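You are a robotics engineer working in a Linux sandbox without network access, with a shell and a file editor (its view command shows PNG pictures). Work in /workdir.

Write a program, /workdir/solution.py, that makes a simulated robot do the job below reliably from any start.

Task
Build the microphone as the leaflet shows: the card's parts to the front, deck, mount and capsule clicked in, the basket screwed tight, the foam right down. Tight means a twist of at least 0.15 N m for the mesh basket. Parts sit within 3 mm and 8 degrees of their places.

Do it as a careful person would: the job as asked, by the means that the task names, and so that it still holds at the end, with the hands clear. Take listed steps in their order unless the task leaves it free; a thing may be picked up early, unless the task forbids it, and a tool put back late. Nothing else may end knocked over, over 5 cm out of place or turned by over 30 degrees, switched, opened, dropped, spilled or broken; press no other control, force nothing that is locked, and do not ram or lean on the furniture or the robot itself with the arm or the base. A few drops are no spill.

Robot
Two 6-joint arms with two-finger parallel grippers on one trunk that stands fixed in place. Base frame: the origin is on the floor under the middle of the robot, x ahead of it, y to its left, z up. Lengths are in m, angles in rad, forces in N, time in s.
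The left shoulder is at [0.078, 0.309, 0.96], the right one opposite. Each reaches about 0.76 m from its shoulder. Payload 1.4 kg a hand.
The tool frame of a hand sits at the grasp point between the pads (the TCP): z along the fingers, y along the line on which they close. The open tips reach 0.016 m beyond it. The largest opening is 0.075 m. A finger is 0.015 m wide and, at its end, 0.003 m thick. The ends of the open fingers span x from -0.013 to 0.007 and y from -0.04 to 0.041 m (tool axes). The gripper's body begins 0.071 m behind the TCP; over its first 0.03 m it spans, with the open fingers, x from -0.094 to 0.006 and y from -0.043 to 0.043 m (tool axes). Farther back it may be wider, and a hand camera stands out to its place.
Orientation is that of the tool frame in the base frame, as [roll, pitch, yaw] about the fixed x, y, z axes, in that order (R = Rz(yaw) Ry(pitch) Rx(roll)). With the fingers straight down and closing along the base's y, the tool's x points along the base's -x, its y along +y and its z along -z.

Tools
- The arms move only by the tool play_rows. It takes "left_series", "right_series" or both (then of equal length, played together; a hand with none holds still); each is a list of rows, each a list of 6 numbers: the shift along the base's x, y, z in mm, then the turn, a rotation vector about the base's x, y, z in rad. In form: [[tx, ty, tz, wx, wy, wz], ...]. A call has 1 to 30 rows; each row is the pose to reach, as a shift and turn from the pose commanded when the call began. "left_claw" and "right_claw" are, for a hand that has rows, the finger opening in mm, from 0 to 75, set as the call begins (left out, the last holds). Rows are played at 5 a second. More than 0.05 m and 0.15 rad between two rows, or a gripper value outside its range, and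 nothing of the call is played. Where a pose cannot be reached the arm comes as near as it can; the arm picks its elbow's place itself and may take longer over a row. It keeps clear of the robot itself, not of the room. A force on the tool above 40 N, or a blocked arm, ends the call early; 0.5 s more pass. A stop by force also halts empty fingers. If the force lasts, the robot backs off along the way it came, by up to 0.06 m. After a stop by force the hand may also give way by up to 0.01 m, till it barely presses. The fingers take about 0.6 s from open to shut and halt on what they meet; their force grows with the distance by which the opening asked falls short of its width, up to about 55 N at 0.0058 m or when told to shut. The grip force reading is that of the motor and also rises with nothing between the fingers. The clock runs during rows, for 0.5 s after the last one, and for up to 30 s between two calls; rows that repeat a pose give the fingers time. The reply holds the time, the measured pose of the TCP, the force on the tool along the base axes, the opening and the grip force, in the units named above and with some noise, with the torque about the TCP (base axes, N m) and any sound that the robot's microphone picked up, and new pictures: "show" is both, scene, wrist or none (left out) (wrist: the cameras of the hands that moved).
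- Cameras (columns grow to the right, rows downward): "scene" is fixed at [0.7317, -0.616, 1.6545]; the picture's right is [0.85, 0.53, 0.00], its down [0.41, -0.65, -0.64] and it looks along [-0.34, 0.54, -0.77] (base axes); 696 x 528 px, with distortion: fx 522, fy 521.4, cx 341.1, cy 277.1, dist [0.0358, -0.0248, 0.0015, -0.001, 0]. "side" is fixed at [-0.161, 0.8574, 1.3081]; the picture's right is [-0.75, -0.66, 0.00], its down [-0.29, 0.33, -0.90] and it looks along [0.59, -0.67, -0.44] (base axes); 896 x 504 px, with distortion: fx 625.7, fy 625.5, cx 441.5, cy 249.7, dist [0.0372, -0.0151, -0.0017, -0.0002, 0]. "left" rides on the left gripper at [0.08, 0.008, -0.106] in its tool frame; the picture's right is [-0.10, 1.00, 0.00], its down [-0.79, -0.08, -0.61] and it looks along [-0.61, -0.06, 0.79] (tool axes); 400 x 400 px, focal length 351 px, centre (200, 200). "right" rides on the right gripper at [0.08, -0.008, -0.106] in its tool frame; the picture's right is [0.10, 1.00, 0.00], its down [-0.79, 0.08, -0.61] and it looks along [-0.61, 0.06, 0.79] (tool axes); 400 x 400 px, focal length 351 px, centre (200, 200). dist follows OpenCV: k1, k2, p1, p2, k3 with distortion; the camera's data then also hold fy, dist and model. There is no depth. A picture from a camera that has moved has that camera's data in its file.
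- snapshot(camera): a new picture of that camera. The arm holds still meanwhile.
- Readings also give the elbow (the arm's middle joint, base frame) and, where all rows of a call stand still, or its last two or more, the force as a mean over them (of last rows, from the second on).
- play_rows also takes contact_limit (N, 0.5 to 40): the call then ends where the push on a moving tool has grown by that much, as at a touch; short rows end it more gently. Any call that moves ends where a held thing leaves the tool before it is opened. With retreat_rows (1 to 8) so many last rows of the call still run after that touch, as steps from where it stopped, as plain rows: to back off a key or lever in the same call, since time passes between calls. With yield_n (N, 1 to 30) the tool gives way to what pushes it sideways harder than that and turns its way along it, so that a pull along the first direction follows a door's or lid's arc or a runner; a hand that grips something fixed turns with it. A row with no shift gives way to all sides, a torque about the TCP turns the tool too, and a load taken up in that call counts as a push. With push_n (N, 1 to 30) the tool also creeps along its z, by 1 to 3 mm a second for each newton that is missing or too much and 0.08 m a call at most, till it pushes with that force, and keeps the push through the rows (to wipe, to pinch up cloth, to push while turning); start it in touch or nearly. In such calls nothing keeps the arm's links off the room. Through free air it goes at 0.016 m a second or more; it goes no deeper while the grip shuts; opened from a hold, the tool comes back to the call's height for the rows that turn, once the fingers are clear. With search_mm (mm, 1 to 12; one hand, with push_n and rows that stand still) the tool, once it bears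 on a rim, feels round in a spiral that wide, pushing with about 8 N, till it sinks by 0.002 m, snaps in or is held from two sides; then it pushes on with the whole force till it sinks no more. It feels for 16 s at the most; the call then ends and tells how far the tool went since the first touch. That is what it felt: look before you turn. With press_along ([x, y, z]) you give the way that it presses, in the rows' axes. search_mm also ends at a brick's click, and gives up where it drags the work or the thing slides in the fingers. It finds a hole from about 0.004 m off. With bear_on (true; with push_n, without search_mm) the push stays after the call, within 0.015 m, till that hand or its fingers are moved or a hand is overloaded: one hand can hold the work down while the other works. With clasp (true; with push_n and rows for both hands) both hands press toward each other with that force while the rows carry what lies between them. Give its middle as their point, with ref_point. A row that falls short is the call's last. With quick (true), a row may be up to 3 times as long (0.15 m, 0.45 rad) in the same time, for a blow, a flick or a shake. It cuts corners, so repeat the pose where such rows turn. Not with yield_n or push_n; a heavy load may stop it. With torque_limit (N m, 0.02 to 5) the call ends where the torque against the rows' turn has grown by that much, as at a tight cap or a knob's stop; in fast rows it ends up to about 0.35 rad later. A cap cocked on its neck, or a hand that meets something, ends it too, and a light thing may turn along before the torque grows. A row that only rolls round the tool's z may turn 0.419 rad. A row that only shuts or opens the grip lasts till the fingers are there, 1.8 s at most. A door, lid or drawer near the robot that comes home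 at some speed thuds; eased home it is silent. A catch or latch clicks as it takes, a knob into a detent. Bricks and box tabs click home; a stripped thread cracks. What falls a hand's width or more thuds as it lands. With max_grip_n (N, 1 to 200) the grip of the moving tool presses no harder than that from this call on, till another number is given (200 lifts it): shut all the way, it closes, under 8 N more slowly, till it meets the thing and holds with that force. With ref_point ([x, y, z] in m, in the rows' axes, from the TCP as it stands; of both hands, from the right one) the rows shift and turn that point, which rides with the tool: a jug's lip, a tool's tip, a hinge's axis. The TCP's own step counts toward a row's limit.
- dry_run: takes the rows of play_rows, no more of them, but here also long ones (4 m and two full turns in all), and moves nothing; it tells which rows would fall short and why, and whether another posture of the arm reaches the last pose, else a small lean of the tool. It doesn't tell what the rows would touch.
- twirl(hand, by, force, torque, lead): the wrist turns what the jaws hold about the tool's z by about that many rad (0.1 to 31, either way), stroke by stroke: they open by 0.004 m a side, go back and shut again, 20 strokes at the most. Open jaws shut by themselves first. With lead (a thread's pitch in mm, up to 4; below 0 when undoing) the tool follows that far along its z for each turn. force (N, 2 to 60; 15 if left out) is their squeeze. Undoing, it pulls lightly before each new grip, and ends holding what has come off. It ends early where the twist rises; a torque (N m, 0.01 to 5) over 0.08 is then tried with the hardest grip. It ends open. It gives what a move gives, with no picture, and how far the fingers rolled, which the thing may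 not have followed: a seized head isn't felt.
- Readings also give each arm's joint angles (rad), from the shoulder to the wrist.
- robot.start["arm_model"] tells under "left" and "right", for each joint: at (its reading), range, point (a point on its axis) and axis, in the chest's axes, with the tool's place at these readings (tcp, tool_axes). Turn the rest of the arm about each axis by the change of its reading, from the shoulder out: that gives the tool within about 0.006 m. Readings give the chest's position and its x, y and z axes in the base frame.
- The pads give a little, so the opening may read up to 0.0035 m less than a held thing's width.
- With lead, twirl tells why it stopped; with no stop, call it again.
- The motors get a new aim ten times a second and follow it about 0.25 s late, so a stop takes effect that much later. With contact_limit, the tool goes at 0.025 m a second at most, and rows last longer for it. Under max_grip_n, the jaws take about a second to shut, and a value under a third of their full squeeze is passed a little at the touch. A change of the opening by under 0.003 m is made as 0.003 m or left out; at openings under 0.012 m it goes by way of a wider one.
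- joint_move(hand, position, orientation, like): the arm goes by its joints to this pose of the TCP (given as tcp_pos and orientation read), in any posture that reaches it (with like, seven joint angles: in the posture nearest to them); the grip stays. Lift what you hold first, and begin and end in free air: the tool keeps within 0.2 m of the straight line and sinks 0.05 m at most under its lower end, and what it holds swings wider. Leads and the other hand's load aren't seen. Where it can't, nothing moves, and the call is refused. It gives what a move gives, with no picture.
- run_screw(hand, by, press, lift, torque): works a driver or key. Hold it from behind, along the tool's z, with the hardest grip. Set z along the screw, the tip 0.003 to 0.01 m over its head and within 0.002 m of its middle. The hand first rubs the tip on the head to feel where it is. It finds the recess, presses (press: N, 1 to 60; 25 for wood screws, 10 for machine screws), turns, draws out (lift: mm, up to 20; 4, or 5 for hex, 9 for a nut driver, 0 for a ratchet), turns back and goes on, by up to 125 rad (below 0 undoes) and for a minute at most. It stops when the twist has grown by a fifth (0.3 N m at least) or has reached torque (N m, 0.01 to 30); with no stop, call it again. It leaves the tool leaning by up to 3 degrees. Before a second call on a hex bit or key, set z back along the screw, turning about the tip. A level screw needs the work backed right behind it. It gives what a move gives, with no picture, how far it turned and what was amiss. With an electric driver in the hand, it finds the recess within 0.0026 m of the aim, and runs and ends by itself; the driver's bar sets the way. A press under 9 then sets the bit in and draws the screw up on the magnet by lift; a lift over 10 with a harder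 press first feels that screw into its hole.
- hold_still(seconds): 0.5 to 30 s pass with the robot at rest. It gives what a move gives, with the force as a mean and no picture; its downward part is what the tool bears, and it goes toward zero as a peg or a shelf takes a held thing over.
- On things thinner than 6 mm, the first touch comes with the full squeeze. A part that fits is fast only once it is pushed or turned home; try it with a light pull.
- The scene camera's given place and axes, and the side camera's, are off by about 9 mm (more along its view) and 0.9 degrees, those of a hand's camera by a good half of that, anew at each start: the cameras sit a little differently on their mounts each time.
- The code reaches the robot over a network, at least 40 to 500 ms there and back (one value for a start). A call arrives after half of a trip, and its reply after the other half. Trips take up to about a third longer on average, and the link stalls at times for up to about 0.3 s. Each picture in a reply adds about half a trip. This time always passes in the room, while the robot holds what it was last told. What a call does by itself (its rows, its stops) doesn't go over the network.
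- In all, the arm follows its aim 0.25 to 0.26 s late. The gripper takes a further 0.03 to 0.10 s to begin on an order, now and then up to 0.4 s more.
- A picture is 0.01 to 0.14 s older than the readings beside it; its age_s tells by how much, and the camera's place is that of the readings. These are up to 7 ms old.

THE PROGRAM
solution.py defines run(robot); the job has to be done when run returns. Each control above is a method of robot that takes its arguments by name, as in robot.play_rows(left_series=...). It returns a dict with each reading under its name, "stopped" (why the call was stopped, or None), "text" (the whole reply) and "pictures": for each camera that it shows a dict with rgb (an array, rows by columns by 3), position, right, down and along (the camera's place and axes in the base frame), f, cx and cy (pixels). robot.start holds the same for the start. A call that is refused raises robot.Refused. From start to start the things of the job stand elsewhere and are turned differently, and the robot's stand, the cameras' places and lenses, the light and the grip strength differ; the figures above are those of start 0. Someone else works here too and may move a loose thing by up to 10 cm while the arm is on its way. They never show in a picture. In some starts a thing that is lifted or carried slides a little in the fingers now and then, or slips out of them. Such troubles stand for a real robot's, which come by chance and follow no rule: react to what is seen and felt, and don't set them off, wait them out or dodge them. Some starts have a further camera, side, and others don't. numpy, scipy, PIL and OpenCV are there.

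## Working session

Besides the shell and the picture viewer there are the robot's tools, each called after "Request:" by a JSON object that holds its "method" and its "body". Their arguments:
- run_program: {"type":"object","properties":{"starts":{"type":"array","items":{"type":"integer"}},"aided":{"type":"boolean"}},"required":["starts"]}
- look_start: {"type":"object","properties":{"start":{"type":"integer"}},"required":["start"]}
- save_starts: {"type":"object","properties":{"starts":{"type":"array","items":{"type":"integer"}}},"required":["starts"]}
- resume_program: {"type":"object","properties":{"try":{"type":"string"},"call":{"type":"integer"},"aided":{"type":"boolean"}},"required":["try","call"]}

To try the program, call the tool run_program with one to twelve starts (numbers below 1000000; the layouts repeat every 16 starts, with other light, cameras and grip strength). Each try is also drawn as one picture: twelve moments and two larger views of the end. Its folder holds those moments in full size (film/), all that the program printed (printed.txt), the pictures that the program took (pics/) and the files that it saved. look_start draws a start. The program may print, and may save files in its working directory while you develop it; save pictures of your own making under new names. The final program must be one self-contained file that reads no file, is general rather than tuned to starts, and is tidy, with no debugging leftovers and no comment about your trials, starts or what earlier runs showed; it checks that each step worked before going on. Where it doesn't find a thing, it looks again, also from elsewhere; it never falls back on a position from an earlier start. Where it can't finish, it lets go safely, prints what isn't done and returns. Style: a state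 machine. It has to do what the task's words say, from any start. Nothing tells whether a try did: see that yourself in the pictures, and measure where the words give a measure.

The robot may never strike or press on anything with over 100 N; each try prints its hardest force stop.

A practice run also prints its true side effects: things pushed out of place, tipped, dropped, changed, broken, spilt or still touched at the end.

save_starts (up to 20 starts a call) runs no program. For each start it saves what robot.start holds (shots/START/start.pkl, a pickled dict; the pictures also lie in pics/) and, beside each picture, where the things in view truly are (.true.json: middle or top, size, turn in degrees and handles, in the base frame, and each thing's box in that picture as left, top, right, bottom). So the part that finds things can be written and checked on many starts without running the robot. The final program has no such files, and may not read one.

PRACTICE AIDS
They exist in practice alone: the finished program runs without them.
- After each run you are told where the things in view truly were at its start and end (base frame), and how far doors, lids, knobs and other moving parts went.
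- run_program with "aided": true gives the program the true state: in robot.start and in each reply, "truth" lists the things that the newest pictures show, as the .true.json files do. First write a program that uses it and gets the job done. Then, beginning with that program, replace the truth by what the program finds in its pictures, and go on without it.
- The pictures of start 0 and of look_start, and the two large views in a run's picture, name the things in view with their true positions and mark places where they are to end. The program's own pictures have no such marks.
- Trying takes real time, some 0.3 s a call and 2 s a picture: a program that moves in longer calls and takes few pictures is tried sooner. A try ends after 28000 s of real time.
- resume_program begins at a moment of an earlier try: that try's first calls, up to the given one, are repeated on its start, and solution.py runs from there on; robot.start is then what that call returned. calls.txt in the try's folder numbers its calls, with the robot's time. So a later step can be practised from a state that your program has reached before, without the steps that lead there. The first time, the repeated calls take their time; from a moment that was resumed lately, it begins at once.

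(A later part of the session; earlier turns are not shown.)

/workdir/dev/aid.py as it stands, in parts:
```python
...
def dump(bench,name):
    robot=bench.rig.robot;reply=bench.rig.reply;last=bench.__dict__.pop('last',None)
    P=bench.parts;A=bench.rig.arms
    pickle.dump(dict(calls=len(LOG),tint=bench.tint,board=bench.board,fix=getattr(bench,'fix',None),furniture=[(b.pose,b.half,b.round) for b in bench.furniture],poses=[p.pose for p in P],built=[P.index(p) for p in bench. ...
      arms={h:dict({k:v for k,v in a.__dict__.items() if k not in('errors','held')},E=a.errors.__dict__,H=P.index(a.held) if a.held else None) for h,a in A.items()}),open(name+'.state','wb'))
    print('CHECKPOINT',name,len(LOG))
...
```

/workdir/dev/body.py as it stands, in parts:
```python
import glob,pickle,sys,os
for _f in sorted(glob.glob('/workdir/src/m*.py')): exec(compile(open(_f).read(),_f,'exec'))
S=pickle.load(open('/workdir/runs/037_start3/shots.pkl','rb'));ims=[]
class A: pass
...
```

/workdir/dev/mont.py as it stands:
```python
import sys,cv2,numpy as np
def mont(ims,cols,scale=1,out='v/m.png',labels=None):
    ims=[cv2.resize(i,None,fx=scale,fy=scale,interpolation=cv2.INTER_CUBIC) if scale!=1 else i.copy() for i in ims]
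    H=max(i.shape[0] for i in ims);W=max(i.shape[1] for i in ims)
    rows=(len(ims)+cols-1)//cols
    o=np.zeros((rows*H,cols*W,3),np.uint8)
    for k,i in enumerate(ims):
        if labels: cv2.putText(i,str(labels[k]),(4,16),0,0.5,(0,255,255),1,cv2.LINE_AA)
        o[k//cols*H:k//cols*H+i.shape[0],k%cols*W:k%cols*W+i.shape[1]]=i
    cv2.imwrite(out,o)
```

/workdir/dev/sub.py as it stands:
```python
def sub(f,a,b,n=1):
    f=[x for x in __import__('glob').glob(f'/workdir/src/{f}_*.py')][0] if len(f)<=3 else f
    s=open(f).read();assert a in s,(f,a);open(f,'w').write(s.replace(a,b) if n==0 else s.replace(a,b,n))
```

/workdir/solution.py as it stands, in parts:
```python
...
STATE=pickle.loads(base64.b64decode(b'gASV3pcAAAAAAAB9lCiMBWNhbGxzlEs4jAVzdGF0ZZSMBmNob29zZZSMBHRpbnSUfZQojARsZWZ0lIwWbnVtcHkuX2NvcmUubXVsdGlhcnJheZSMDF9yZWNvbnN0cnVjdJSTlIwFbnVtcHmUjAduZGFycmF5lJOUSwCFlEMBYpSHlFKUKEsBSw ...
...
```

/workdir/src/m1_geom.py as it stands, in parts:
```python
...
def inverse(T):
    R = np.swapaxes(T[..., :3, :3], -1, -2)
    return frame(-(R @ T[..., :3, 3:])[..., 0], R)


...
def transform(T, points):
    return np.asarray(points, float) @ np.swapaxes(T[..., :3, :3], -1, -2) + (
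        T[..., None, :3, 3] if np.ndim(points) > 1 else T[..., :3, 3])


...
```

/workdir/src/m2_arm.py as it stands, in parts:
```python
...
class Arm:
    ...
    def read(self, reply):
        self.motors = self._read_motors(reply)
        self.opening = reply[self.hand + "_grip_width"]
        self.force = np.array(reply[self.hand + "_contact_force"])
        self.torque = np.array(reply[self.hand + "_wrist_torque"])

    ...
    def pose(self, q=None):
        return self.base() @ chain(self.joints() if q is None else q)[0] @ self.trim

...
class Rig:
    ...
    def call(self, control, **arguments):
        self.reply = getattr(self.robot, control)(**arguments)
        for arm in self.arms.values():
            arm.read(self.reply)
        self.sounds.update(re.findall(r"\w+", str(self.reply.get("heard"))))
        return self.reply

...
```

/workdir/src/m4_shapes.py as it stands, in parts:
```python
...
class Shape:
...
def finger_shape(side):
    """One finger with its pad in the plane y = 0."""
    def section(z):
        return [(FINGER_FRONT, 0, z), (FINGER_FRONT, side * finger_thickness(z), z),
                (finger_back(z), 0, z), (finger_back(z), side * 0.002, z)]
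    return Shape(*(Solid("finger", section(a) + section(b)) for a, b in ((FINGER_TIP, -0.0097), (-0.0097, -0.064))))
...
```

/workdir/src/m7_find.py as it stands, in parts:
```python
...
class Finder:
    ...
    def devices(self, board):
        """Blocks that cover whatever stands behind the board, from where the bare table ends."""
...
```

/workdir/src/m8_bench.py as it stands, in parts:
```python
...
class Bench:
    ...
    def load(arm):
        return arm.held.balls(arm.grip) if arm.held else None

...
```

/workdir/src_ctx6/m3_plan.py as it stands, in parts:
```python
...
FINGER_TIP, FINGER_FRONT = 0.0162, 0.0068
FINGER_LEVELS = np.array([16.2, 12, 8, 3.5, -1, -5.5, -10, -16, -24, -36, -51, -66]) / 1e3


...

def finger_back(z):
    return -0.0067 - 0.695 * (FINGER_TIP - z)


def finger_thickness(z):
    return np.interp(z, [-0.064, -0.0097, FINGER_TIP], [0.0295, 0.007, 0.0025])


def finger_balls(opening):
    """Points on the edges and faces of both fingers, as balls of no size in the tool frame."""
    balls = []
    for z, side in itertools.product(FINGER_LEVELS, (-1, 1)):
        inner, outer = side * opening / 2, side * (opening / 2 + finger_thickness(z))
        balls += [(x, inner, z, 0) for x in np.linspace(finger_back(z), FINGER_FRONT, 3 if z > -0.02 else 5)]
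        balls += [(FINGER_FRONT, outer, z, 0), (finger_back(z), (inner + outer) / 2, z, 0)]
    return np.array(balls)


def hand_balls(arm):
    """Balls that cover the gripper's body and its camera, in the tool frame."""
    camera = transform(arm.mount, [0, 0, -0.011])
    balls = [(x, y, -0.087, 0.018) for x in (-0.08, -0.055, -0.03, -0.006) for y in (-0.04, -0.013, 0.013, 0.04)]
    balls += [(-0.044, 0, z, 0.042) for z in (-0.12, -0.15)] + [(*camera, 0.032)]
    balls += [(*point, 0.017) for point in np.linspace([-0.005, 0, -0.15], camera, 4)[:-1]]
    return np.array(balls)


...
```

View /tmp/m.png

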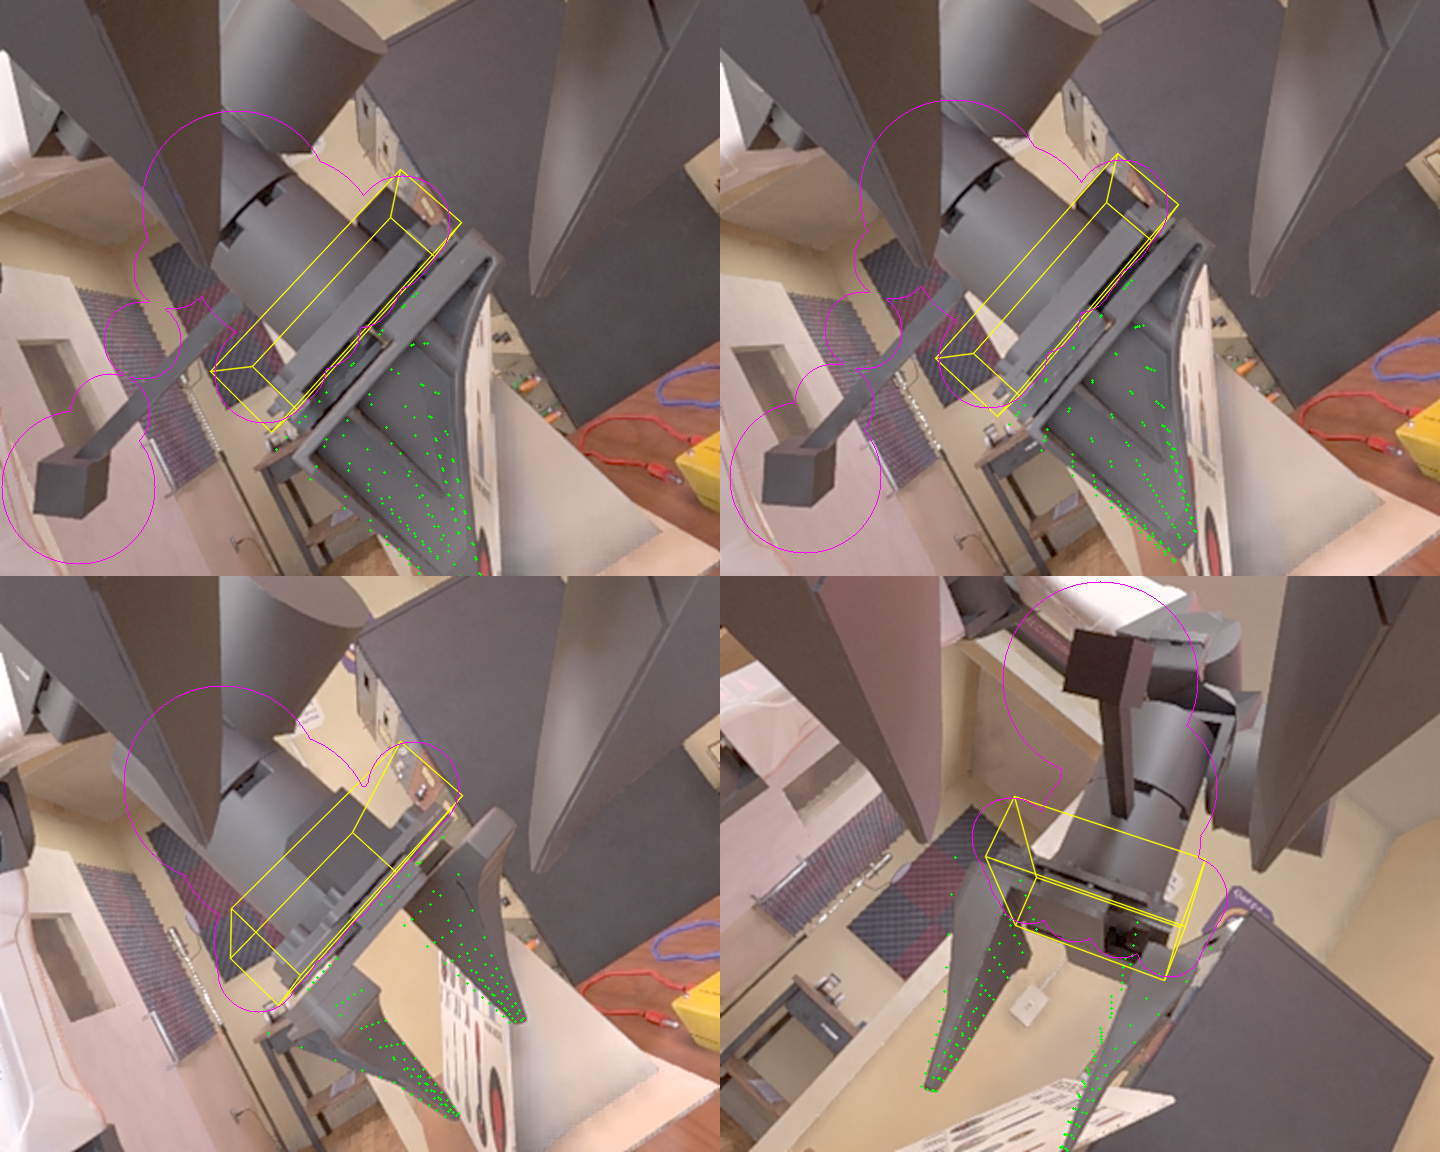

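```bash
cd /workdir && export OMP_NUM_THREADS=1; cat > dev/body2.py <<'EOF'
import glob,pickle,sys,os
for _f in sorted(glob.glob('/workdir/src/m*.py')): exec(compile(open(_f).read(),_f,'exec'))
S=pickle.load(open('/workdir/runs/037_start3/shots.pkl','rb'));ims=[]
for k,ax,c in eval(sys.argv[1]):
    s=S[k];T=inverse(s['cam'])@s['tool'];z=4.4
    lo=-110 if ax=='y' else -75
    a,b=np.meshgrid(lo+np.arange(660)/z,-100+np.arange(540)/z)
    p=np.stack([a,0*a+c,b] if ax=='y' else [0*a+c,a,b],-1)/1e3
    l=transform(T,p.reshape(-1,3)).reshape(p.shape);u=(l[...,:2]/l[...,2:]*351+200-.5).astype(np.float32)
    im=cv2.remap((255*(s['rgb'][...,::-1]/255.)**.55).astype(np.uint8),u[...,0],u[...,1],cv2.INTER_CUBIC)
    o=im.copy()
    for v in range(-120,80,20):
        cv2.line(o,(int((v-lo)*z),0),(int((v-lo)*z),540),(0,255,255),1);cv2.line(o,(0,int((v+100)*z)),(660,int((v+100)*z)),(0,255,255),1)
    im=cv2.addWeighted(im,.7,o,.3,0)
    for v in range(-120,80,20):
        cv2.putText(im,str(v),(int((v-lo)*z),535),0,.4,(0,255,255));cv2.putText(im,str(v),(0,int((v+100)*z)),0,.4,(0,255,255))
    cv2.putText(im,f'{k} {ax}={c} op{s["op"]*1e3:.0f}',(40,15),0,.5,(0,255,0));print(k,inverse(T)[:3,3].round(3),s['op'])
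    ims.append(im)
ims+=[ims[0]*0]*(len(ims)%2);cv2.imwrite('/tmp/m.png',np.vstack([np.hstack(ims[k:k+2]) for k in range(0,len(ims),2)]))
EOF
python3 dev/body2.py "[(0,'y',-50),(1,'y',-30),(3,'x',-88),(4,'x',6)]"
```

```text
0 [-0.035 -0.271 -0.067] 0.05
1 [-0.031 -0.273 -0.067] 0.0099
3 [-0.295 -0.076 -0.068] 0.05
4 [ 0.25  -0.037  0.006] 0.05
```

View /tmp/m.png

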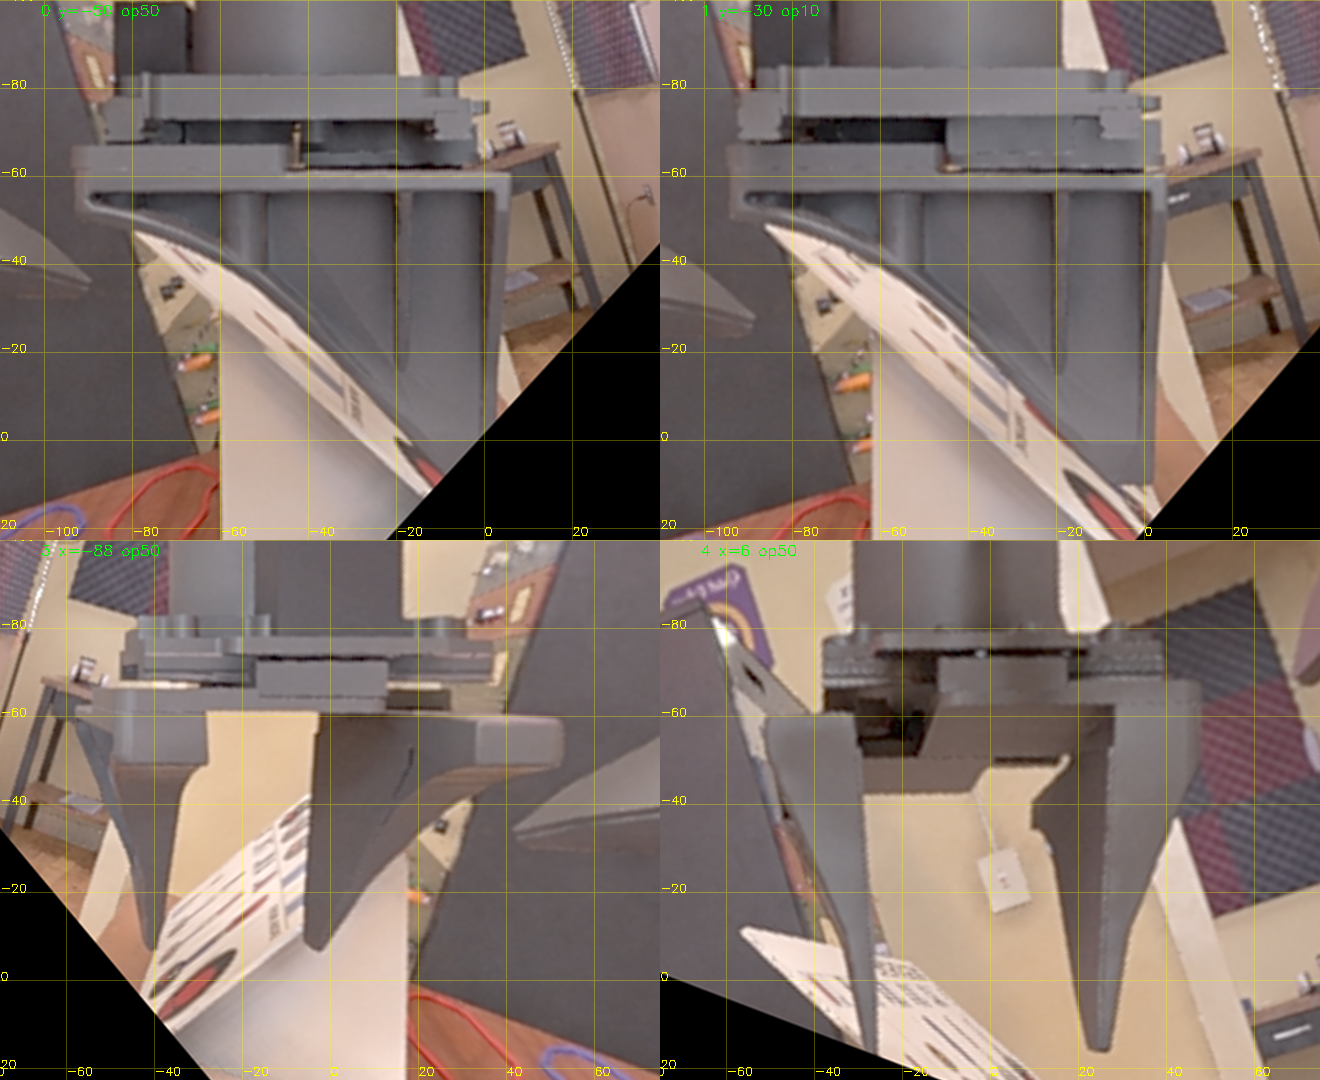

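```bash
cd /workdir && export OMP_NUM_THREADS=1; cat > /tmp/b.py <<'EOF'
import glob,pickle,sys,os
for _f in sorted(glob.glob('/workdir/src/m*.py')): exec(compile(open(_f).read(),_f,'exec'))
S=pickle.load(open('/workdir/runs/037_start3/shots.pkl','rb'));ims=[]
for k in (1,2,5):
    s=S[k];T=inverse(s['cam'])@s['tool'];z=6.;c=-s['op']*500-4
    if k==5: c=-s['op']*500-4
    a,b=np.meshgrid(-100+np.arange(660)/z,-70+np.arange(540)/z)
    p=np.stack([a,0*a+c,b],-1)/1e3
    l=transform(T,p.reshape(-1,3)).reshape(p.shape);u=(l[...,:2]/l[...,2:]*351+200-.5).astype(np.float32)
    im=cv2.remap((255*(s['rgb'][...,::-1]/255.)**.55).astype(np.uint8),u[...,0],u[...,1],cv2.INTER_CUBIC)
    for zz in np.arange(-64,17,2): cv2.circle(im,(int((finger_back(zz/1e3)*1e3+100)*z),int((zz+70)*z)),1,(0,255,0),-1)
    for zz in np.arange(-64,17,2): cv2.circle(im,(int((np.interp(zz,[-52,-46,-37,-20,16.2],[-93,-72,-54,-35,-6.7])+100)*z),int((zz+70)*z)),1,(255,0,255),-1)
    print(k,inverse(T)[:3,3].round(3),s['op'])
    ims.append(im)
cv2.imwrite('/tmp/m.png',cv2.resize(np.hstack(ims),None,fx=.75,fy=.75,interpolation=cv2.INTER_AREA))
EOF
python3 /tmp/b.py
```

```text
1 [-0.031 -0.273 -0.067] 0.0099
2 [-0.03  -0.273 -0.069] 0.075
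5 [-0.113 -0.135  0.118] 0.05
```

View /tmp/m.png

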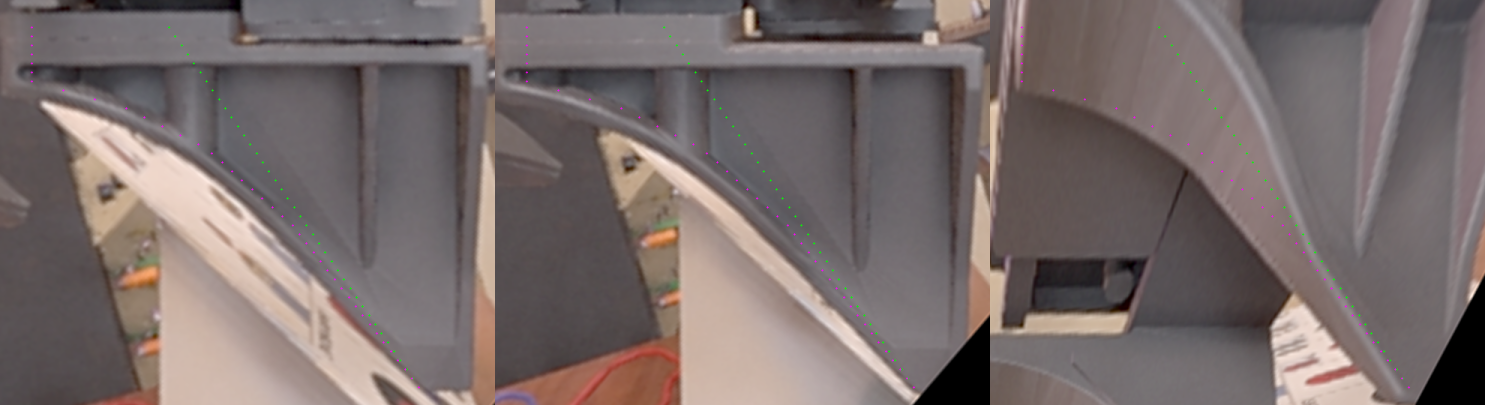

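```bash
cd /workdir && export OMP_NUM_THREADS=1; python3 - <<'EOF'
exec(open('dev/sub.py').read())
sub('m3','''FINGER_LEVELS = np.array([16.2, 12, 8, 3.5, -1, -5.5, -10, -16, -24, -36, -51, -66]) / 1e3
''','''FINGER_LEVELS = np.array([16.2, 12, 7.5, 2.5, -3, -9, -16, -24, -33, -42, -50, -66]) / 1e3
''')
sub('m3','''def finger_back(z):
    return -0.0067 - 0.695 * (FINGER_TIP - z)
''','''def finger_back(z):
    return np.interp(z, [-0.05, -0.044, -0.035, -0.02, 0, FINGER_TIP], [-0.093, -0.073, -0.056, -0.039, -0.02, -0.007])
''')
sub('m3','''        inner, outer = side * opening / 2, side * (opening / 2 + finger_thickness(z))
        balls += [(x, inner, z, 0) for x in np.linspace(finger_back(z), FINGER_FRONT, 3 if z > -0.02 else 5)]
        balls += [(FINGER_FRONT, outer, z, 0), (finger_back(z), (inner + outer) / 2, z, 0)]
    return np.array(balls)''','''        for y, step in ((opening / 2, 0.016), (opening / 2 + finger_thickness(z), 0.026)):
            count = 2 + int((FINGER_FRONT - finger_back(z)) / step + 0.2)
            balls += [(x, side * y, z, 0) for x in np.linspace(finger_back(z), FINGER_FRONT, count)]
    return np.array(balls)''')
sub('m3','''    balls = [(x, y, -0.087, 0.018) for x in (-0.08, -0.055, -0.03, -0.006) for y in (-0.04, -0.013, 0.013, 0.04)]
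    balls += [(-0.044, 0, z, 0.042) for z in (-0.12, -0.15)] + [(*camera, 0.032)]
    balls += [(*point, 0.017) for point in np.linspace([-0.005, 0, -0.15], camera, 4)[:-1]]''','''    balls = [(x, y, -0.075, 0.017) for x in np.linspace(-0.083, -0.005, 5) for y in (-0.03, -0.01, 0.01, 0.03)]
    balls += [(-0.044, 0, z, 0.042) for z in (-0.115, -0.15)] + [(*camera, 0.028)]
    balls += [(*point, 0.015) for point in np.linspace([-0.005, 0, -0.125], camera, 5)[:-1]]''')
sub('m4','''    def section(z):
        return [(FINGER_FRONT, 0, z), (FINGER_FRONT, side * finger_thickness(z), z),
                (finger_back(z), 0, z), (finger_back(z), side * 0.002, z)]''','''    def section(z):
        back = -0.0067 - 0.695 * (FINGER_TIP - z)
        return [(FINGER_FRONT, 0, z), (FINGER_FRONT, side * finger_thickness(z), z), (back, 0, z), (back, side * 0.002, z)]''')
EOF
grep -n "finger_back" src/* | cut -c1-120; cat dev/t14.py; time python3 dev/t14.py "range(0,16)"
```

```text
src/m3_plan.py:50:def finger_back(z):
src/m3_plan.py:63:            count = 2 + int((FINGER_FRONT - finger_back(z)) / step + 0.2)
src/m3_plan.py:64:            balls += [(x, side * y, z, 0) for x in np.linspace(finger_back(z), FINGER_FRONT, count)]
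# planner check on the found poses
exec(open('dev/off.py').read())
class R: pass
def setup(k):
    c=cached(SURVEYS[k]);r=R();r.start=pickle.load(open(f'shots/{k}/start.pkl','rb'));rig=Rig(r);bench=Bench(rig);F=pickle.load(open(f'cache/found{k}.pkl','rb'));bench.board=c['board']
    for p in bench.parts: p.pose=F[p.name]
    bench.furniture=[TABLE_TOP,*(b.moved(bench.board) for b in BOARD_HULL),*(Block(*b) for b in F['dev']),*(b.moved(F['leaflet']) for b in LEAFLET_HULL)]
    return bench
def plan_all(k,stop=None):
    bench=setup(k);t=time.time();foot=bench.foot;out=[f'{k:2d} foot']
    site=Chooser(bench,foot).building_site()
    for _ in range(3):
        plan=Chooser(bench,foot).toward(site)
        if not plan: break
        out.append(f'{plan.arm.hand[0]}{np.degrees(lean(plan.hold)):.0f}');foot.pose=plan.goal
    out.append(str(np.r_[foot.pose[:2,3]*100,heading(foot.pose[:2,0])*57.3].round().astype(int)))
    for p in bench.parts[1:]:
        if p.name==stop: return bench,p
        plan=Chooser(bench,p).straight_home();ly='' if abs(p.pose[2,2])>.9 else '_'
        for _ in range(2):
          if not plan:
            via=Chooser(bench,p).by_way_of_the_mat()
            if via: out.append(f'[{via.arm.hand[0]}{np.degrees(lean(via.hold)):.0f}]');p.pose=via.goal;plan=Chooser(bench,p).straight_home()
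        out.append(p.name[:4]+ly+' '+(f'{plan.arm.hand[0]}{np.degrees(lean(plan.hold)):.0f}{"" if plan.through else "*"}' if plan else '---'));p.pose=p.home();bench.built.append(p)
    print(' '.join(out),round(time.time()-t),flush=True)
if __name__=='__main__':
    for k in eval(sys.argv[1]): plan_all(k)Traceback (most recent call last):
  File "/workdir/dev/t14.py", line 27, in <module>
    for k in eval(sys.argv[1]): plan_all(k)
                                ~~~~~~~~^^^
  File "/workdir/dev/t14.py", line 10, in plan_all
    bench=setup(k);t=time.time();foot=bench.foot;out=[f'{k:2d} foot']
  File "/workdir/dev/t14.py", line 7, in setup
    bench.furniture=[TABLE_TOP,*(b.moved(bench.board) for b in BOARD_HULL),*(Block(*b) for b in F['dev']),*(b.moved(F['leaflet']) for b in LEAFLET_HULL)]
                                                                                                ~^^^^^^^
KeyError: 'dev'

real	0m1.202s
user	0m1.007s
sys	0m0.123s
```

```bash
cd /workdir && export OMP_NUM_THREADS=1; cat dev/t31.py; ls -la cache | head -40 | tail -22; cat src/m7_find*
```

```text
exec(open('dev/off.py').read())
PO=pickle.load(open('cache/poses.pkl','rb'));NAME=dict(zip(SHAPES.values(),SHAPES))
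def err(part,pose,true):
    d=norm(transform(pose,part.shape.centre)-transform(true,part.shape.centre))*1e3
    if len(part.turns)>2: a=np.degrees(np.arccos(np.clip((true@part.turns)[:,:3,2]@pose[:3,2],-1,1))).min()
    else: a=np.degrees(np.arccos(np.clip((np.einsum('ij,tij->t',pose[:3,:3],(true@part.turns)[:,:3,:3])-1)/2,-1,1))).min()
    return d,a
QUIET=os.environ.get('Q')
def detect(k,verbose=()):
    run=SURVEYS[k];c=cached(run);V=flat_views(c);th=true_things(c);B=c['board'];t=time.time()
    F=Finder(V,th[:3]+th[-1:],[brick(100,280,(-50,0)).moved(B)]);P={p.name:p for p in kit()};out=[];FOUND={}
    nests=dict(card=[B@frame(RACK_PLACE,about(Z,a)) for a in ACROSS_WIDTH],capsule=[B@frame(HOLDER_PLACE+Z*.0035,about(Z,np.pi/2))])
    for n in 'foam tube foot card basket deck capsule mount'.split():
        p=P[n];s=F.find(p,B[:2,3]-(.16,.42),B[:2,3]+(.13,.42),np.array(nests.get(n,())));true=PO[run][NAME[p.shape]];d,a=err(p,s.pose,true)
        out.append(f"{n[:4]}{'!!' if d>3 or a>6 else ''} {d:.0f},{a:.0f}({s.odds/s.size:.1f},{s.agreement:.2f})")
        if n=='basket' or p.name in('foam','tube'): out[-1]=out[-1].replace('!!','')+f"{'!!' if d>3 or s.agreement<.68 else ''}"
        if n in verbose:
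            print(k,n,*[f"\n   {np.round(err(p,o.pose,true))} odds {o.odds:.0f} size {o.size:.0f} ag {o.agreement:.2f}" for o in F.options+[F.refine(p.shape,true,IN_NEST)]])
        FOUND[n]=s.pose;F.accept(p.shape,s.pose)
    pickle.dump(FOUND,open(f'cache/found{k}.pkl','wb'))
    if QUIET: out=[o for o in out if '!!' in o]
    print(k,' '.join(out),round(time.time()-t),flush=True)
if __name__=='__main__':
    for k in eval(sys.argv[1]): detect(k,sys.argv[2:])
-rw-r--r--  1 agent agent  5771294 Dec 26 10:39 010_start29.pkl
-rw-r--r--  1 agent agent  5771187 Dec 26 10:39 010_start30.pkl
-rw-r--r--  1 agent agent  5771331 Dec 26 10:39 010_start31.pkl
-rw-r--r--  1 agent agent  1107816 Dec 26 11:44 col_024_start11.pkl
-rw-r--r--  1 agent agent  5261152 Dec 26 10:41 colours.pkl
-rw-r--r--  1 agent agent     1464 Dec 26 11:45 found0.pkl
-rw-r--r--  1 agent agent     1464 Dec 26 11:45 found1.pkl
-rw-r--r--  1 agent agent     1464 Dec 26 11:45 found10.pkl
-rw-r--r--  1 agent agent     1464 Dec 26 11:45 found11.pkl
-rw-r--r--  1 agent agent     1464 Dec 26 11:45 found12.pkl
-rw-r--r--  1 agent agent     1464 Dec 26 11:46 found13.pkl
-rw-r--r--  1 agent agent     1464 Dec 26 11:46 found14.pkl
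-rw-r--r--  1 agent agent     1464 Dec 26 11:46 found15.pkl
-rw-r--r--  1 agent agent     1464 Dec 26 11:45 found2.pkl
-rw-r--r--  1 agent agent     1464 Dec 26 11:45 found3.pkl
-rw-r--r--  1 agent agent     1464 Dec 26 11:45 found4.pkl
-rw-r--r--  1 agent agent     1464 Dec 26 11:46 found5.pkl
-rw-r--r--  1 agent agent     1464 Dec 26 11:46 found6.pkl
-rw-r--r--  1 agent agent     1464 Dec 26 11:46 found7.pkl
-rw-r--r--  1 agent agent     1464 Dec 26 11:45 found8.pkl
-rw-r--r--  1 agent agent     1464 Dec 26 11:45 found9.pkl
-rw-r--r--  1 agent agent    32261 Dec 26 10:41 poses.pkl


# ----------------------------------------------------------------------------- finding things

COLOUR_LOW, COLOUR_STEP = np.array([-1.5, -1.9, -2.7, 0]), np.array([0.1, 0.1, 0.3, 0.06])
COLOUR_BINS = (34, 32, 14, 7)
COARSE_PIXELS = np.stack(np.meshgrid(np.arange(0, 400, 2), np.arange(0, LOWEST_ROW, 2)), -1)
SIGHT_LINES = unit(np.array([v for v in itertools.product(range(-2, 3), repeat=3) if np.abs(v).max() == 2]))
DEVICE_TOP = 0.836
AT_REST = np.array([0.004, 0.004, 0.0004, 0.004, 0.004, 0.08])
IN_NEST = np.array([0.001, 0.001, 0.0005, 0.02, 0.02, 0.03])
LEANING = np.array([0.003, 0.003, 0.002, 0.08, 0.08, 0.08])


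@functools.cache
def surface(shape, count=400):
    """Evenly spread points on a shape with their normals and materials, the sight lines open to them, and its area."""
    triangles, normals = (np.vstack([getattr(solid, name) for solid in shape.solids]) for name in ("triangles", "facing"))
    materials = np.concatenate([np.full(len(solid.facing), solid.material) for solid in shape.solids])
    areas = np.cumsum(norm(np.cross(triangles[:, 1] - triangles[:, 0], triangles[:, 2] - triangles[:, 0])) / 2)
    which, a, b = Halton(3, seed=0).random(3 * count).T
    which = np.searchsorted(areas, which * areas[-1])
    points = np.einsum("kn,nkj->nj", [1 - np.sqrt(a), np.sqrt(a) * b, np.sqrt(a) * (1 - b)], triangles[which])
    bare = ~np.any([solid.contains(points + normals[which] * 1e-5) for solid in shape.solids], 0)
    points, which = points[bare][:count], which[bare][:count]
    eyes = shape.centre + SIGHT_LINES * 10 * shape.radius
    open_ = [(cast(points - eye, [(shape, frame(-eye))])[0] > 0.999) | (((eye - points) * normals[which]).sum(1) < 0)
             for eye in eyes]
    return np.float32(points), np.float32(normals[which]), materials[which], np.array(open_), areas[-1] * bare.mean()


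def colour_density(colours, material):
    middle, spread = np.float32(COLOURS[MATERIALS[material]])
    return 0.036 / spread.prod() * (1 + (((colours - middle) / spread) ** 2).sum(-1) / 5) ** -4.5


class Evidence:
    """How much likelier some views get when a shape is added to the things that are already placed."""

    def __init__(self, views, things):
        self.views = views
        self.eyes = np.array([view.camera.pose() for view in views])
        colours = np.array([view.colours[:LOWEST_ROW] for view in views])
        cells = np.clip(((colours - COLOUR_LOW) / COLOUR_STEP).astype(int), 0, np.array(COLOUR_BINS) - 1)
        cells = np.ravel_multi_index(np.moveaxis(cells, -1, 0), COLOUR_BINS)
        counts = np.bincount(cells.ravel(), minlength=np.prod(COLOUR_BINS)).reshape(COLOUR_BINS) / cells.size
        self.colours = colours
        self.common = np.float32(gaussian_filter(counts, 0.6).ravel() / COLOUR_STEP.prod() + 0.003)[cells]
        self.depth, self.usual = np.full(cells.shape, np.inf, np.float32), self.common.copy()
        self._odds = {}
        for k, view in enumerate(views):
            self._paint(k, [*things, *view.fingers])

    def _paint(self, k, things):
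        view = self.views[k]
        depth, _, material, _ = cast(view.rays(COARSE_PIXELS.reshape(-1, 2)), scene_in(view, things))
        depth, material = (a.reshape(COARSE_PIXELS.shape[:2]).repeat(2, 0).repeat(2, 1) for a in (depth, material))
        front = depth < self.depth[k]
        self.depth[k][front], self.usual[k][front] = depth[front], self.common[k][front]
        for kind in set(np.unique(material[front])) - {0}:
            where = front & (material == kind)
            self.usual[k][where] = (self.common[k][where] + colour_density(self.colours[k][where], kind)) / 2

    def add(self, thing):
        for k in range(len(self.views)):
            self._paint(k, [thing])
        self._odds = {}

    def odds(self, shape):
        """For each view and each of the shape's materials, the log odds of every pixel; and those materials."""
        if shape not in self._odds:
            kinds = np.unique([solid.material for solid in shape.solids])
            ratios = [colour_density(self.colours, kind) / self.usual for kind in kinds if kind]
            ratios = [np.max(ratios, 0).clip(min=1)] * (0 in kinds) + ratios
            self._odds = {shape: (np.log(np.clip(np.stack(ratios, 1), 0.1, 12)), kinds)}
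        return self._odds[shape]

    def guess(self, shape, poses, count):
        """The log odds of a shape in each of many poses, reckoned from so many points of its surface."""
        points, normals, materials, open_, area = surface(shape)
        points, normals, count = points[:count], normals[:count], min(count, len(points))
        odds, kinds = self.odds(shape)
        layer = np.searchsorted(kinds, materials[:count]) * odds[0, 0].size
        total = np.zeros(len(poses))
        for k, view in enumerate(self.views):
            local = np.float32(inverse(self.eyes[k]) @ poses)
            middle = transform(local, shape.centre)
            rows = np.nonzero((np.abs(middle[:, :2]).max(1) < 0.57 * middle[:, 2] + shape.radius) & (middle[:, 2] > 0.03))[0]
            local = local[rows]
            eye = inverse(local)[:, :3, 3]
            x, y, z = np.moveaxis(local[:, :3, :3] @ points.T + local[:, :3, 3:], 1, 0)
            z = np.maximum(z, 0.02)
            u, v = (np.rint(a / z * np.float32(view.focal) + np.float32(c)).astype(np.int32) for a, c in zip((x, y), view.centre))
            shown = (u >= 0) & (u < 400) & (v >= 0) & (v < LOWEST_ROW)
            pixel = (v * 400 + u) * shown
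            shown &= open_[((eye - shape.centre) @ SIGHT_LINES.T).argmax(1), :count] & (z < self.depth[k].take(pixel) + 0.004)
            size = np.maximum(np.float32(eye) @ normals.T - (points * normals).sum(1), 0) / (z * z * z)
            total[rows] += (odds[k].take(pixel + layer) * size * shown).sum(1) * view.focal ** 2 * area / count
        return total

    def weigh(self, shape, pose):
        """The log odds of a shape in one pose, and the number of pixels that it shows with, for each view."""
        odds, kinds = self.odds(shape)
        result = np.zeros((len(self.views), 2))
        for k, view in enumerate(self.views):
            local = inverse(self.eyes[k]) @ pose
            corners = view.project(transform(local, shape.corners))
            low, high = (np.clip(c, 0, (400, LOWEST_ROW)).astype(int) for c in (corners.min(0), corners.max(0) + 1))
            step = 1 + int(np.sqrt((high - low).prod()) / 70)
            u, v = grid(*(np.arange(a, b, step) for a, b in zip(low, high)))
            depth, _, material, _ = cast(view.rays(np.c_[u, v]), [(shape, local)])
            shown = depth < self.depth[k, v, u] + 0.004
            result[k] = np.array([odds[k, np.searchsorted(kinds, material[shown]), v[shown], u[shown]].sum(), shown.sum()]) * step ** 2
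        return result.T

    def darkness(self, mark, poses):
        """How much the pictures speak for a dark mark in each of these poses, in pixels."""
        total = np.zeros(len(poses))
        for k, view in enumerate(self.views):
            local = transform(inverse(self.eyes[k]) @ poses, mark.points)
            pixels, middle = view.project(local), local.mean(1)
            shown = (view.shows(pixels) & (local[..., 2] < read_pixels(self.depth[k].clip(max=9), pixels) + 0.004)).all(1)
            facing = np.maximum(-((poses[:, :3, 2] @ self.eyes[k][:3, :3]) * middle).sum(1), 0)
            contrast = read_pixels(np.ascontiguousarray(view.colours[..., 2]), pixels) @ mark.weights
            total += shown * mark.area * facing * view.focal ** 2 / middle[:, 2] ** 3 * (contrast / mark.contrast - 0.5)
        return total

    def climb(self, shape, poses, spread, rounds, count, constrain=lambda poses: poses):
        """Improve each pose by ever smaller random nudges. Returns them, best first."""
        random = np.random.default_rng(0)
        for scale in np.geomspace(1, 0.2, rounds):
            nudges = random.normal(size=(12, len(poses), 6)) * spread * scale
            nudges[0] = 0
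            trials = constrain(nudged(poses @ frame(shape.centre), nudges) @ frame(-shape.centre))
            scores = self.guess(shape, trials.reshape(-1, 4, 4), count).reshape(len(nudges), -1)
            poses = trials[scores.argmax(0), np.arange(len(poses))]
        return poses[np.argsort(-scores.max(0))]


def distinct(poses, turns, pivot, apart, angle, count):
    """The first few poses that differ from each other by a shift of the pivot or by a turn."""
    chosen = []
    while len(poses) and len(chosen) < count:
        chosen.append(poses[0])
        alike = np.einsum("nij,tij->nt", poses[:, :3, :3], (poses[0] @ turns)[:, :3, :3]).max(1) >= 1 + 2 * np.cos(angle) - 1e-9
        poses = poses[~alike | (norm(transform(poses, pivot) - transform(poses[0], pivot)) > apart)]
    return np.array(chosen)


def attitudes(part, rests):
    """The different poses at the origin that these rests of a part come to, turned all round."""
    poses = np.vstack([turned(Z, ALL_ROUND) @ rest for rest in rests])
    return distinct(poses, part.turns, ORIGIN, 0.1, 0.3, len(poses))


class Sighting(NamedTuple):
    """A pose with its log odds, its size in pixels and the share of its edges that the pictures have."""
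    pose: np.ndarray
    odds: float
    size: float
    agreement: float

    def is_sure(self):
        return self.agreement > 0.53 and self.odds > 0.1 * self.size > 15

    def merit(self):
        return (max(self.odds, 0) + 0.3 * self.size) * self.agreement ** 1.5


class Finder:
    """Finds where a part lies on the bench, from some views."""

    def __init__(self, views, things, shelves):
        self.views, self.things, self.shelves = views, list(things), shelves
        self.evidence = Evidence(views, things)

    def ground(self, points):
        """The height of what lies under these points."""
        height = np.full(points.shape[:-1], TABLE)
        for shelf in self.shelves:
            over = shelf.distance(points * [1, 1, 0] + Z * shelf.pose[2, 3]) < 0
            height[over] = np.maximum(height[over], shelf.top())
        return height

    def grounded(self, shape, poses):
        points = transform(poses, shape.outer)
        return shifted(poses, Z * (self.ground(points) - points[..., 2]).max(-1)[..., None])

    def candidates(self, part, low, high):
        """Likely poses of a part whose middle lies between two corners on the ground."""
        shape, evidence = part.shape, self.evidence
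        step = np.clip(shape.radius / 3.5, 0.006, 0.02)
        x, y = grid(*(np.arange(a, b + step, step) for a, b in zip(low, high)))
        places = np.c_[x, y, 0 * x]
        places = frame(places + Z * self.ground(places)[:, None])
        ways = attitudes(part, [*part.rests, *part.leans])
        poses = places[:, None] @ ways[np.random.default_rng(0).integers(len(ways), size=(len(x), 2))]
        poses = poses.reshape(-1, 4, 4)
        for count, keep in ((16, 1500), (64, 300)):
            poses = poses[np.argsort(-evidence.guess(shape, poses, count))[:keep]]
        peaks = transform(distinct(poses, part.turns, shape.centre, shape.radius, np.pi, 3), shape.centre)
        poses = (frame(peaks * [1, 1, 0])[:, None] @ ways).reshape(-1, 4, 4)
        ground = functools.partial(self.grounded, shape)
        poses = evidence.climb(shape, poses, [step, step, 0, 0, 0, 0.25], 6, 100, ground)
        level = distinct(poses, part.turns, shape.centre, 0.008, 0.6, 4)
        middle = frame(transform(level[0], shape.centre))
        level = np.vstack([level, middle @ turned(Z, [np.pi]) @ inverse(middle) @ level[0]])
        level = evidence.climb(shape, level, [0.003, 0.003, 0, 0, 0, 0.12], 8, 400, ground)
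        leaning = evidence.climb(shape, np.vstack([level, level]), [0.004, 0.004, 0, 0.25, 0.25, 0.2], 14, 300, ground)
        return level, distinct(leaning, part.turns, shape.centre, 0.008, 0.4, 3)

    def refine(self, shape, pose, spread, stages=(7, 4, 2.5)):
        """The sighting that fits the edges best, near a pose."""
        shown = self.evidence.weigh(shape, pose)[1]
        thing = loose(pose, shape, spread, pivot=shape.centre)
        sights = [(self.views[k], [thing], [*self.things, *self.views[k].fingers]) for k in np.argsort(-shown)[:5] if shown[k]]
        fit = Fit(sights, thing.unknowns, stages)
        odds, size = self.evidence.weigh(shape, thing.pose()).sum(1)
        return Sighting(rigid(thing.pose()), odds, size, fit.agreement(thing)[0])

    def find(self, part, low, high, nests=()):
        """The best sighting of a part between two corners on the ground, or in one of its nests."""
        level, leaning = self.candidates(part, low, high)
        options = [self.refine(part.shape, pose, AT_REST) for pose in level]
        options += [self.refine(part.shape, pose, IN_NEST) for pose in (self.likeliest(part, nests) if len(nests) else ())]
        best = max(options, key=Sighting.merit)
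        tilted = [self.refine(part.shape, pose, LEANING) for pose in leaning]
        tilted = [s for s in tilted if abs((self.grounded(part.shape, s.pose) - s.pose)[2, 3]) < 0.004]
        tilted = max(tilted, key=Sighting.merit, default=best)
        askew = np.abs(tilted.pose[2, :3] - best.pose[2, :3]).max() > 0.07
        best = tilted if askew and tilted.merit() > 1.04 * best.merit() else best
        return best._replace(pose=self.by_mark(part, best.pose)) if part.mark else best

    def by_mark(self, part, pose):
        """Of the poses that look alike but for the part's mark, the one with the mark where the pictures have it."""
        poses = pose @ part.mark.turns
        return poses[self.evidence.darkness(part.mark, poses).argmax()]

    def likeliest(self, part, poses):
        """A few different ones of these poses that suit the colours in the pictures best."""
        poses = poses[np.argsort(-self.evidence.guess(part.shape, poses, 200))]
        return distinct(poses, part.turns, part.shape.centre, 0.003, 0.12, 5)

    def find_leaflet(self, board):
        x, y, side = grid(np.arange(-0.08, 0.09, 0.01), np.arange(0.47, 0.75, 0.01), (-1, 1))
        poses = board @ frame(np.c_[x, side * y, 0 * x + TABLE - MAT])
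        poses = distinct(poses[np.argsort(-self.evidence.guess(LEAFLET, poses, 400))], np.eye(4)[None], ORIGIN, 0.028, 1, 12)
        return max((self.refine(LEAFLET, pose, [0.02, 0.02, 0, 0, 0, 0.04], (20, 14, 9, 5, 2.5)) for pose in poses),
                   key=lambda sighting: sighting.agreement ** 6 * sighting.size)

    def devices(self, board):
        """Blocks that cover whatever stands behind the board, from where the bare table ends."""
        xs, ys = np.arange(0.114, 0.22, 0.003), np.arange(-0.47, 0.48, 0.02)
        y, x = grid(ys, xs)
        points = transform(board, np.c_[x, y, 0 * x + TABLE - MAT])
        bare, seen = np.zeros((2, len(x)))
        for view, eye, depth in zip(self.views, self.evidence.eyes, self.evidence.depth):
            local = transform(inverse(eye), points)
            pixels = view.project(local)[:, None]
            shown = view.shows(pixels)[:, 0] & (local[:, 2] > 0) & (read_pixels(depth.clip(max=9), pixels)[:, 0] > local[:, 2])
            weight = shown * (eye[0, 3] < points[:, 0]) / local[:, 2] ** 2
            bare += weight * view.likeness(np.full(len(x), MATERIALS.index("table")), pixels)[:, 0]
            seen += weight
        taken = ((bare + 1) / (seen + 2) < 0.35).reshape(len(ys), len(xs))
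        taken = taken & np.c_[taken[:, 2:], np.ones((len(ys), 2), bool)]
        taken[:, -1] = True
        known = (seen.reshape(taken.shape) > 0).mean(1) > 0.5
        blocks = []
        for low, high in itertools.pairwise((-1, -0.3, -0.15, 0, 0.15, 0.3, 1)):
            near = known & (ys > low - 0.08) & (ys < high + 0.08)
            front = np.percentile(xs[taken.argmax(1)][near], 25) if near.sum() > 2 else xs[0]
            blocks.append(box_between((front - 0.007, low - 0.01, -0.05), (0.6, high + 0.01, DEVICE_TOP - MAT), board))
        return blocks

    def accept(self, shape, pose):
        self.things.append(fixed(pose, shape))
        self.evidence.add(self.things[-1])
```

```bash
cd /workdir && export OMP_NUM_THREADS=1; python3 - <<'EOF'
s=open('dev/t31.py').read()
s=s.replace("    pickle.dump(FOUND,","    FOUND['dev']=[(b.pose,b.half,b.round) for b in F.devices(B)];FOUND['leaflet']=th[-1].pose()\n    pickle.dump(FOUND,")
open('dev/t31.py','w').write(s)
EOF
grep -n "def true_things" -A8 dev/off.py | cut -c1-220; (Q=1 python3 dev/t31.py "range(0,16,2)" > /tmp/o1 2>&1 & Q=1 python3 dev/t31.py "range(1,16,2)" > /tmp/o2 2>&1; wait); cat /tmp/o1 /tmp/o2
```

```text
83:def true_things(c):
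84-    return [fixed(c['board'],BOARD,'board'),fixed(c['board']@frame(RACK_PLACE),RACK,'rack'),fixed(c['board']@frame(HOLDER_PLACE),HOLDER,'holder')]+[fixed(true_pose(c['T'][n],c['fix']),s,n) for n,s in SHAPES.items()]+[
85-def true_leaflet(c):
86-    lf=c['T']['microphone leaflet'];return c['fix']@frame((*lf['centre'][:2],TABLE),about(Z,np.radians(lf['yaw']+90)))
87-def labels(v,things,step=2):
88-    u,w=np.meshgrid(np.arange(0,400,step),np.arange(0,LOWEST_ROW,step));px=np.c_[u.ravel(),w.ravel()]
89-    d,t,m,n=cast(v.rays(px),scene_in(v,things));return d.reshape(u.shape),t.reshape(u.shape),m.reshape(u.shape)
90-def flat_views(c):
91-    V=[Flat(c,i) for i in range(len(c['rgb']))]
0  19
2 tube 3,2(2.2,0.98)!! 19
4  18
6  20
8  19
10  22
12  21
14  19
1  18
3  17
5  17
7  20
9  18
11  21
13  20
15  22
```

```bash
cd /workdir && export OMP_NUM_THREADS=1; (python3 dev/t14.py "range(0,16,2)" > /tmp/o1 2>&1 & python3 dev/t14.py "range(1,16,2)" > /tmp/o2 2>&1; wait); cat /tmp/o1 /tmp/o2 | sort -n
```

```text
 0 foot r0 r20 [ 47 -15  92] [r80] card_ r70* tube r40 deck r40* moun r30 caps r20 [r120] bask_ l90* foam r30 28
 1 foot l40 [48  0 89] [l110] card_ l80* tube l30 deck l20 moun l30 caps r30 bask_ --- foam r40 61
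 2 foot r20 l20 [ 40   0 -90] card l20 tube_ l70* deck l20 moun l20 caps_ r71* bask r30 foam r30 5
 3 foot l20 [ 36  -1 -90] card l20 tube r20 deck l10 moun_ l70* caps_ r90* bask r30 foam r30 5
 4 foot r0 [ 38 -15 -90] card r20* tube r30 deck r20 moun r10 caps_ r70* bask r20 foam r20 6
 5 foot l40 r30 [46  4 90] card_ l90* tube_ l60* deck l20 moun l20 caps_ r70* bask_ l60* foam r40 3
 6 foot l20 [ 41   1 -89] card l20 tube l20 deck l20 moun l20 [r105] caps_ r50* bask r30 foam r30 19
 7 foot r40 [50 -4 93] card_ l70* tube r30 deck l40* [l90] moun_ l90* caps r30 [r70] bask_ r50* foam r30 21
 8 foot r0 r10 [ 40 -15  89] [r70] card_ r70* tube r60* deck r30 moun r20 [r82] caps_ r60* bask r20 foam r30 19
 9 foot l30 [40 -8 92] [r80] card_ r70* tube l30 deck l20 moun_ l60* caps r20 bask_ r60* foam r30 10
10 foot r20 [45 -8 90] [r80] card_ r70* tube l40 deck l30 [l70] moun_ l50* caps r20 bask r30 foam r30 19
11 foot l20 [45 -1 91] [l110] card_ l80* tube l30 deck l20 moun l30 caps r30 bask r30 foam r30 10
12 foot r30 [ 48 -11  91] [r70] card_ r70* tube l40 deck l40* moun_ l90* caps r20 [r120] bask_ l90* foam r30 17
13 foot l20 [39  0 90] [l100] card_ l80* tube_ l50* deck l10 moun l20 caps r20 [r110] bask_ r80* foam l30 26
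14 foot r10 [36 -7 89] [l60] card_ l70* tube r20 deck l20 moun r20 caps r20 bask_ r60* foam r20 7
15 foot l20 [ 42   2 -92] card l20 tube l40 deck l20 moun_ l80* [r105] caps_ r50* [r110] bask_ r80* foam r30 26
```

```bash
cd /workdir && export OMP_NUM_THREADS=1
grep -n -B3 -A3 "no free route" runs/030_start2/trace.txt | head -20 | cut -c1-200; ls runs/030_start2/*.state | tail -32 | head -8
```

```text
55-154 CHOOSE tube t416
56-154   move left cost6.9 w46 lean70 through=False goal=None
57-154 TAKE tube t416
58:157 TROUBLE there is no free route
59-157 RECOVER tube t427
60-159 LOCATE tube t440
61-159 CHOOSE tube t440
62-159   move left cost6.9 w46 lean70 through=False goal=None
63-159 TAKE tube t440
64:159 TROUBLE there is no free route
65-159 RECOVER tube t440
66-161 LOCATE tube t453
67-161 CHOOSE tube t453
68-161   move left cost6.9 w46 lean70 through=False goal=None
69-161 TAKE tube t453
70:161 TROUBLE there is no free route
71-161 RECOVER tube t453
72-163 LOCATE tube t465
73-163 CHOOSE tube t465
74-163   move left cost6.9 w46 lean70 through=False goal=None
runs/030_start2/c0120_recover.state
runs/030_start2/c0122_locate.state
runs/030_start2/c0152_check.state
runs/030_start2/c0152_choose.state
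runs/030_start2/c0154_choose.state
runs/030_start2/c0154_take.state
runs/030_start2/c0157_recover.state
runs/030_start2/c0159_choose.state
```

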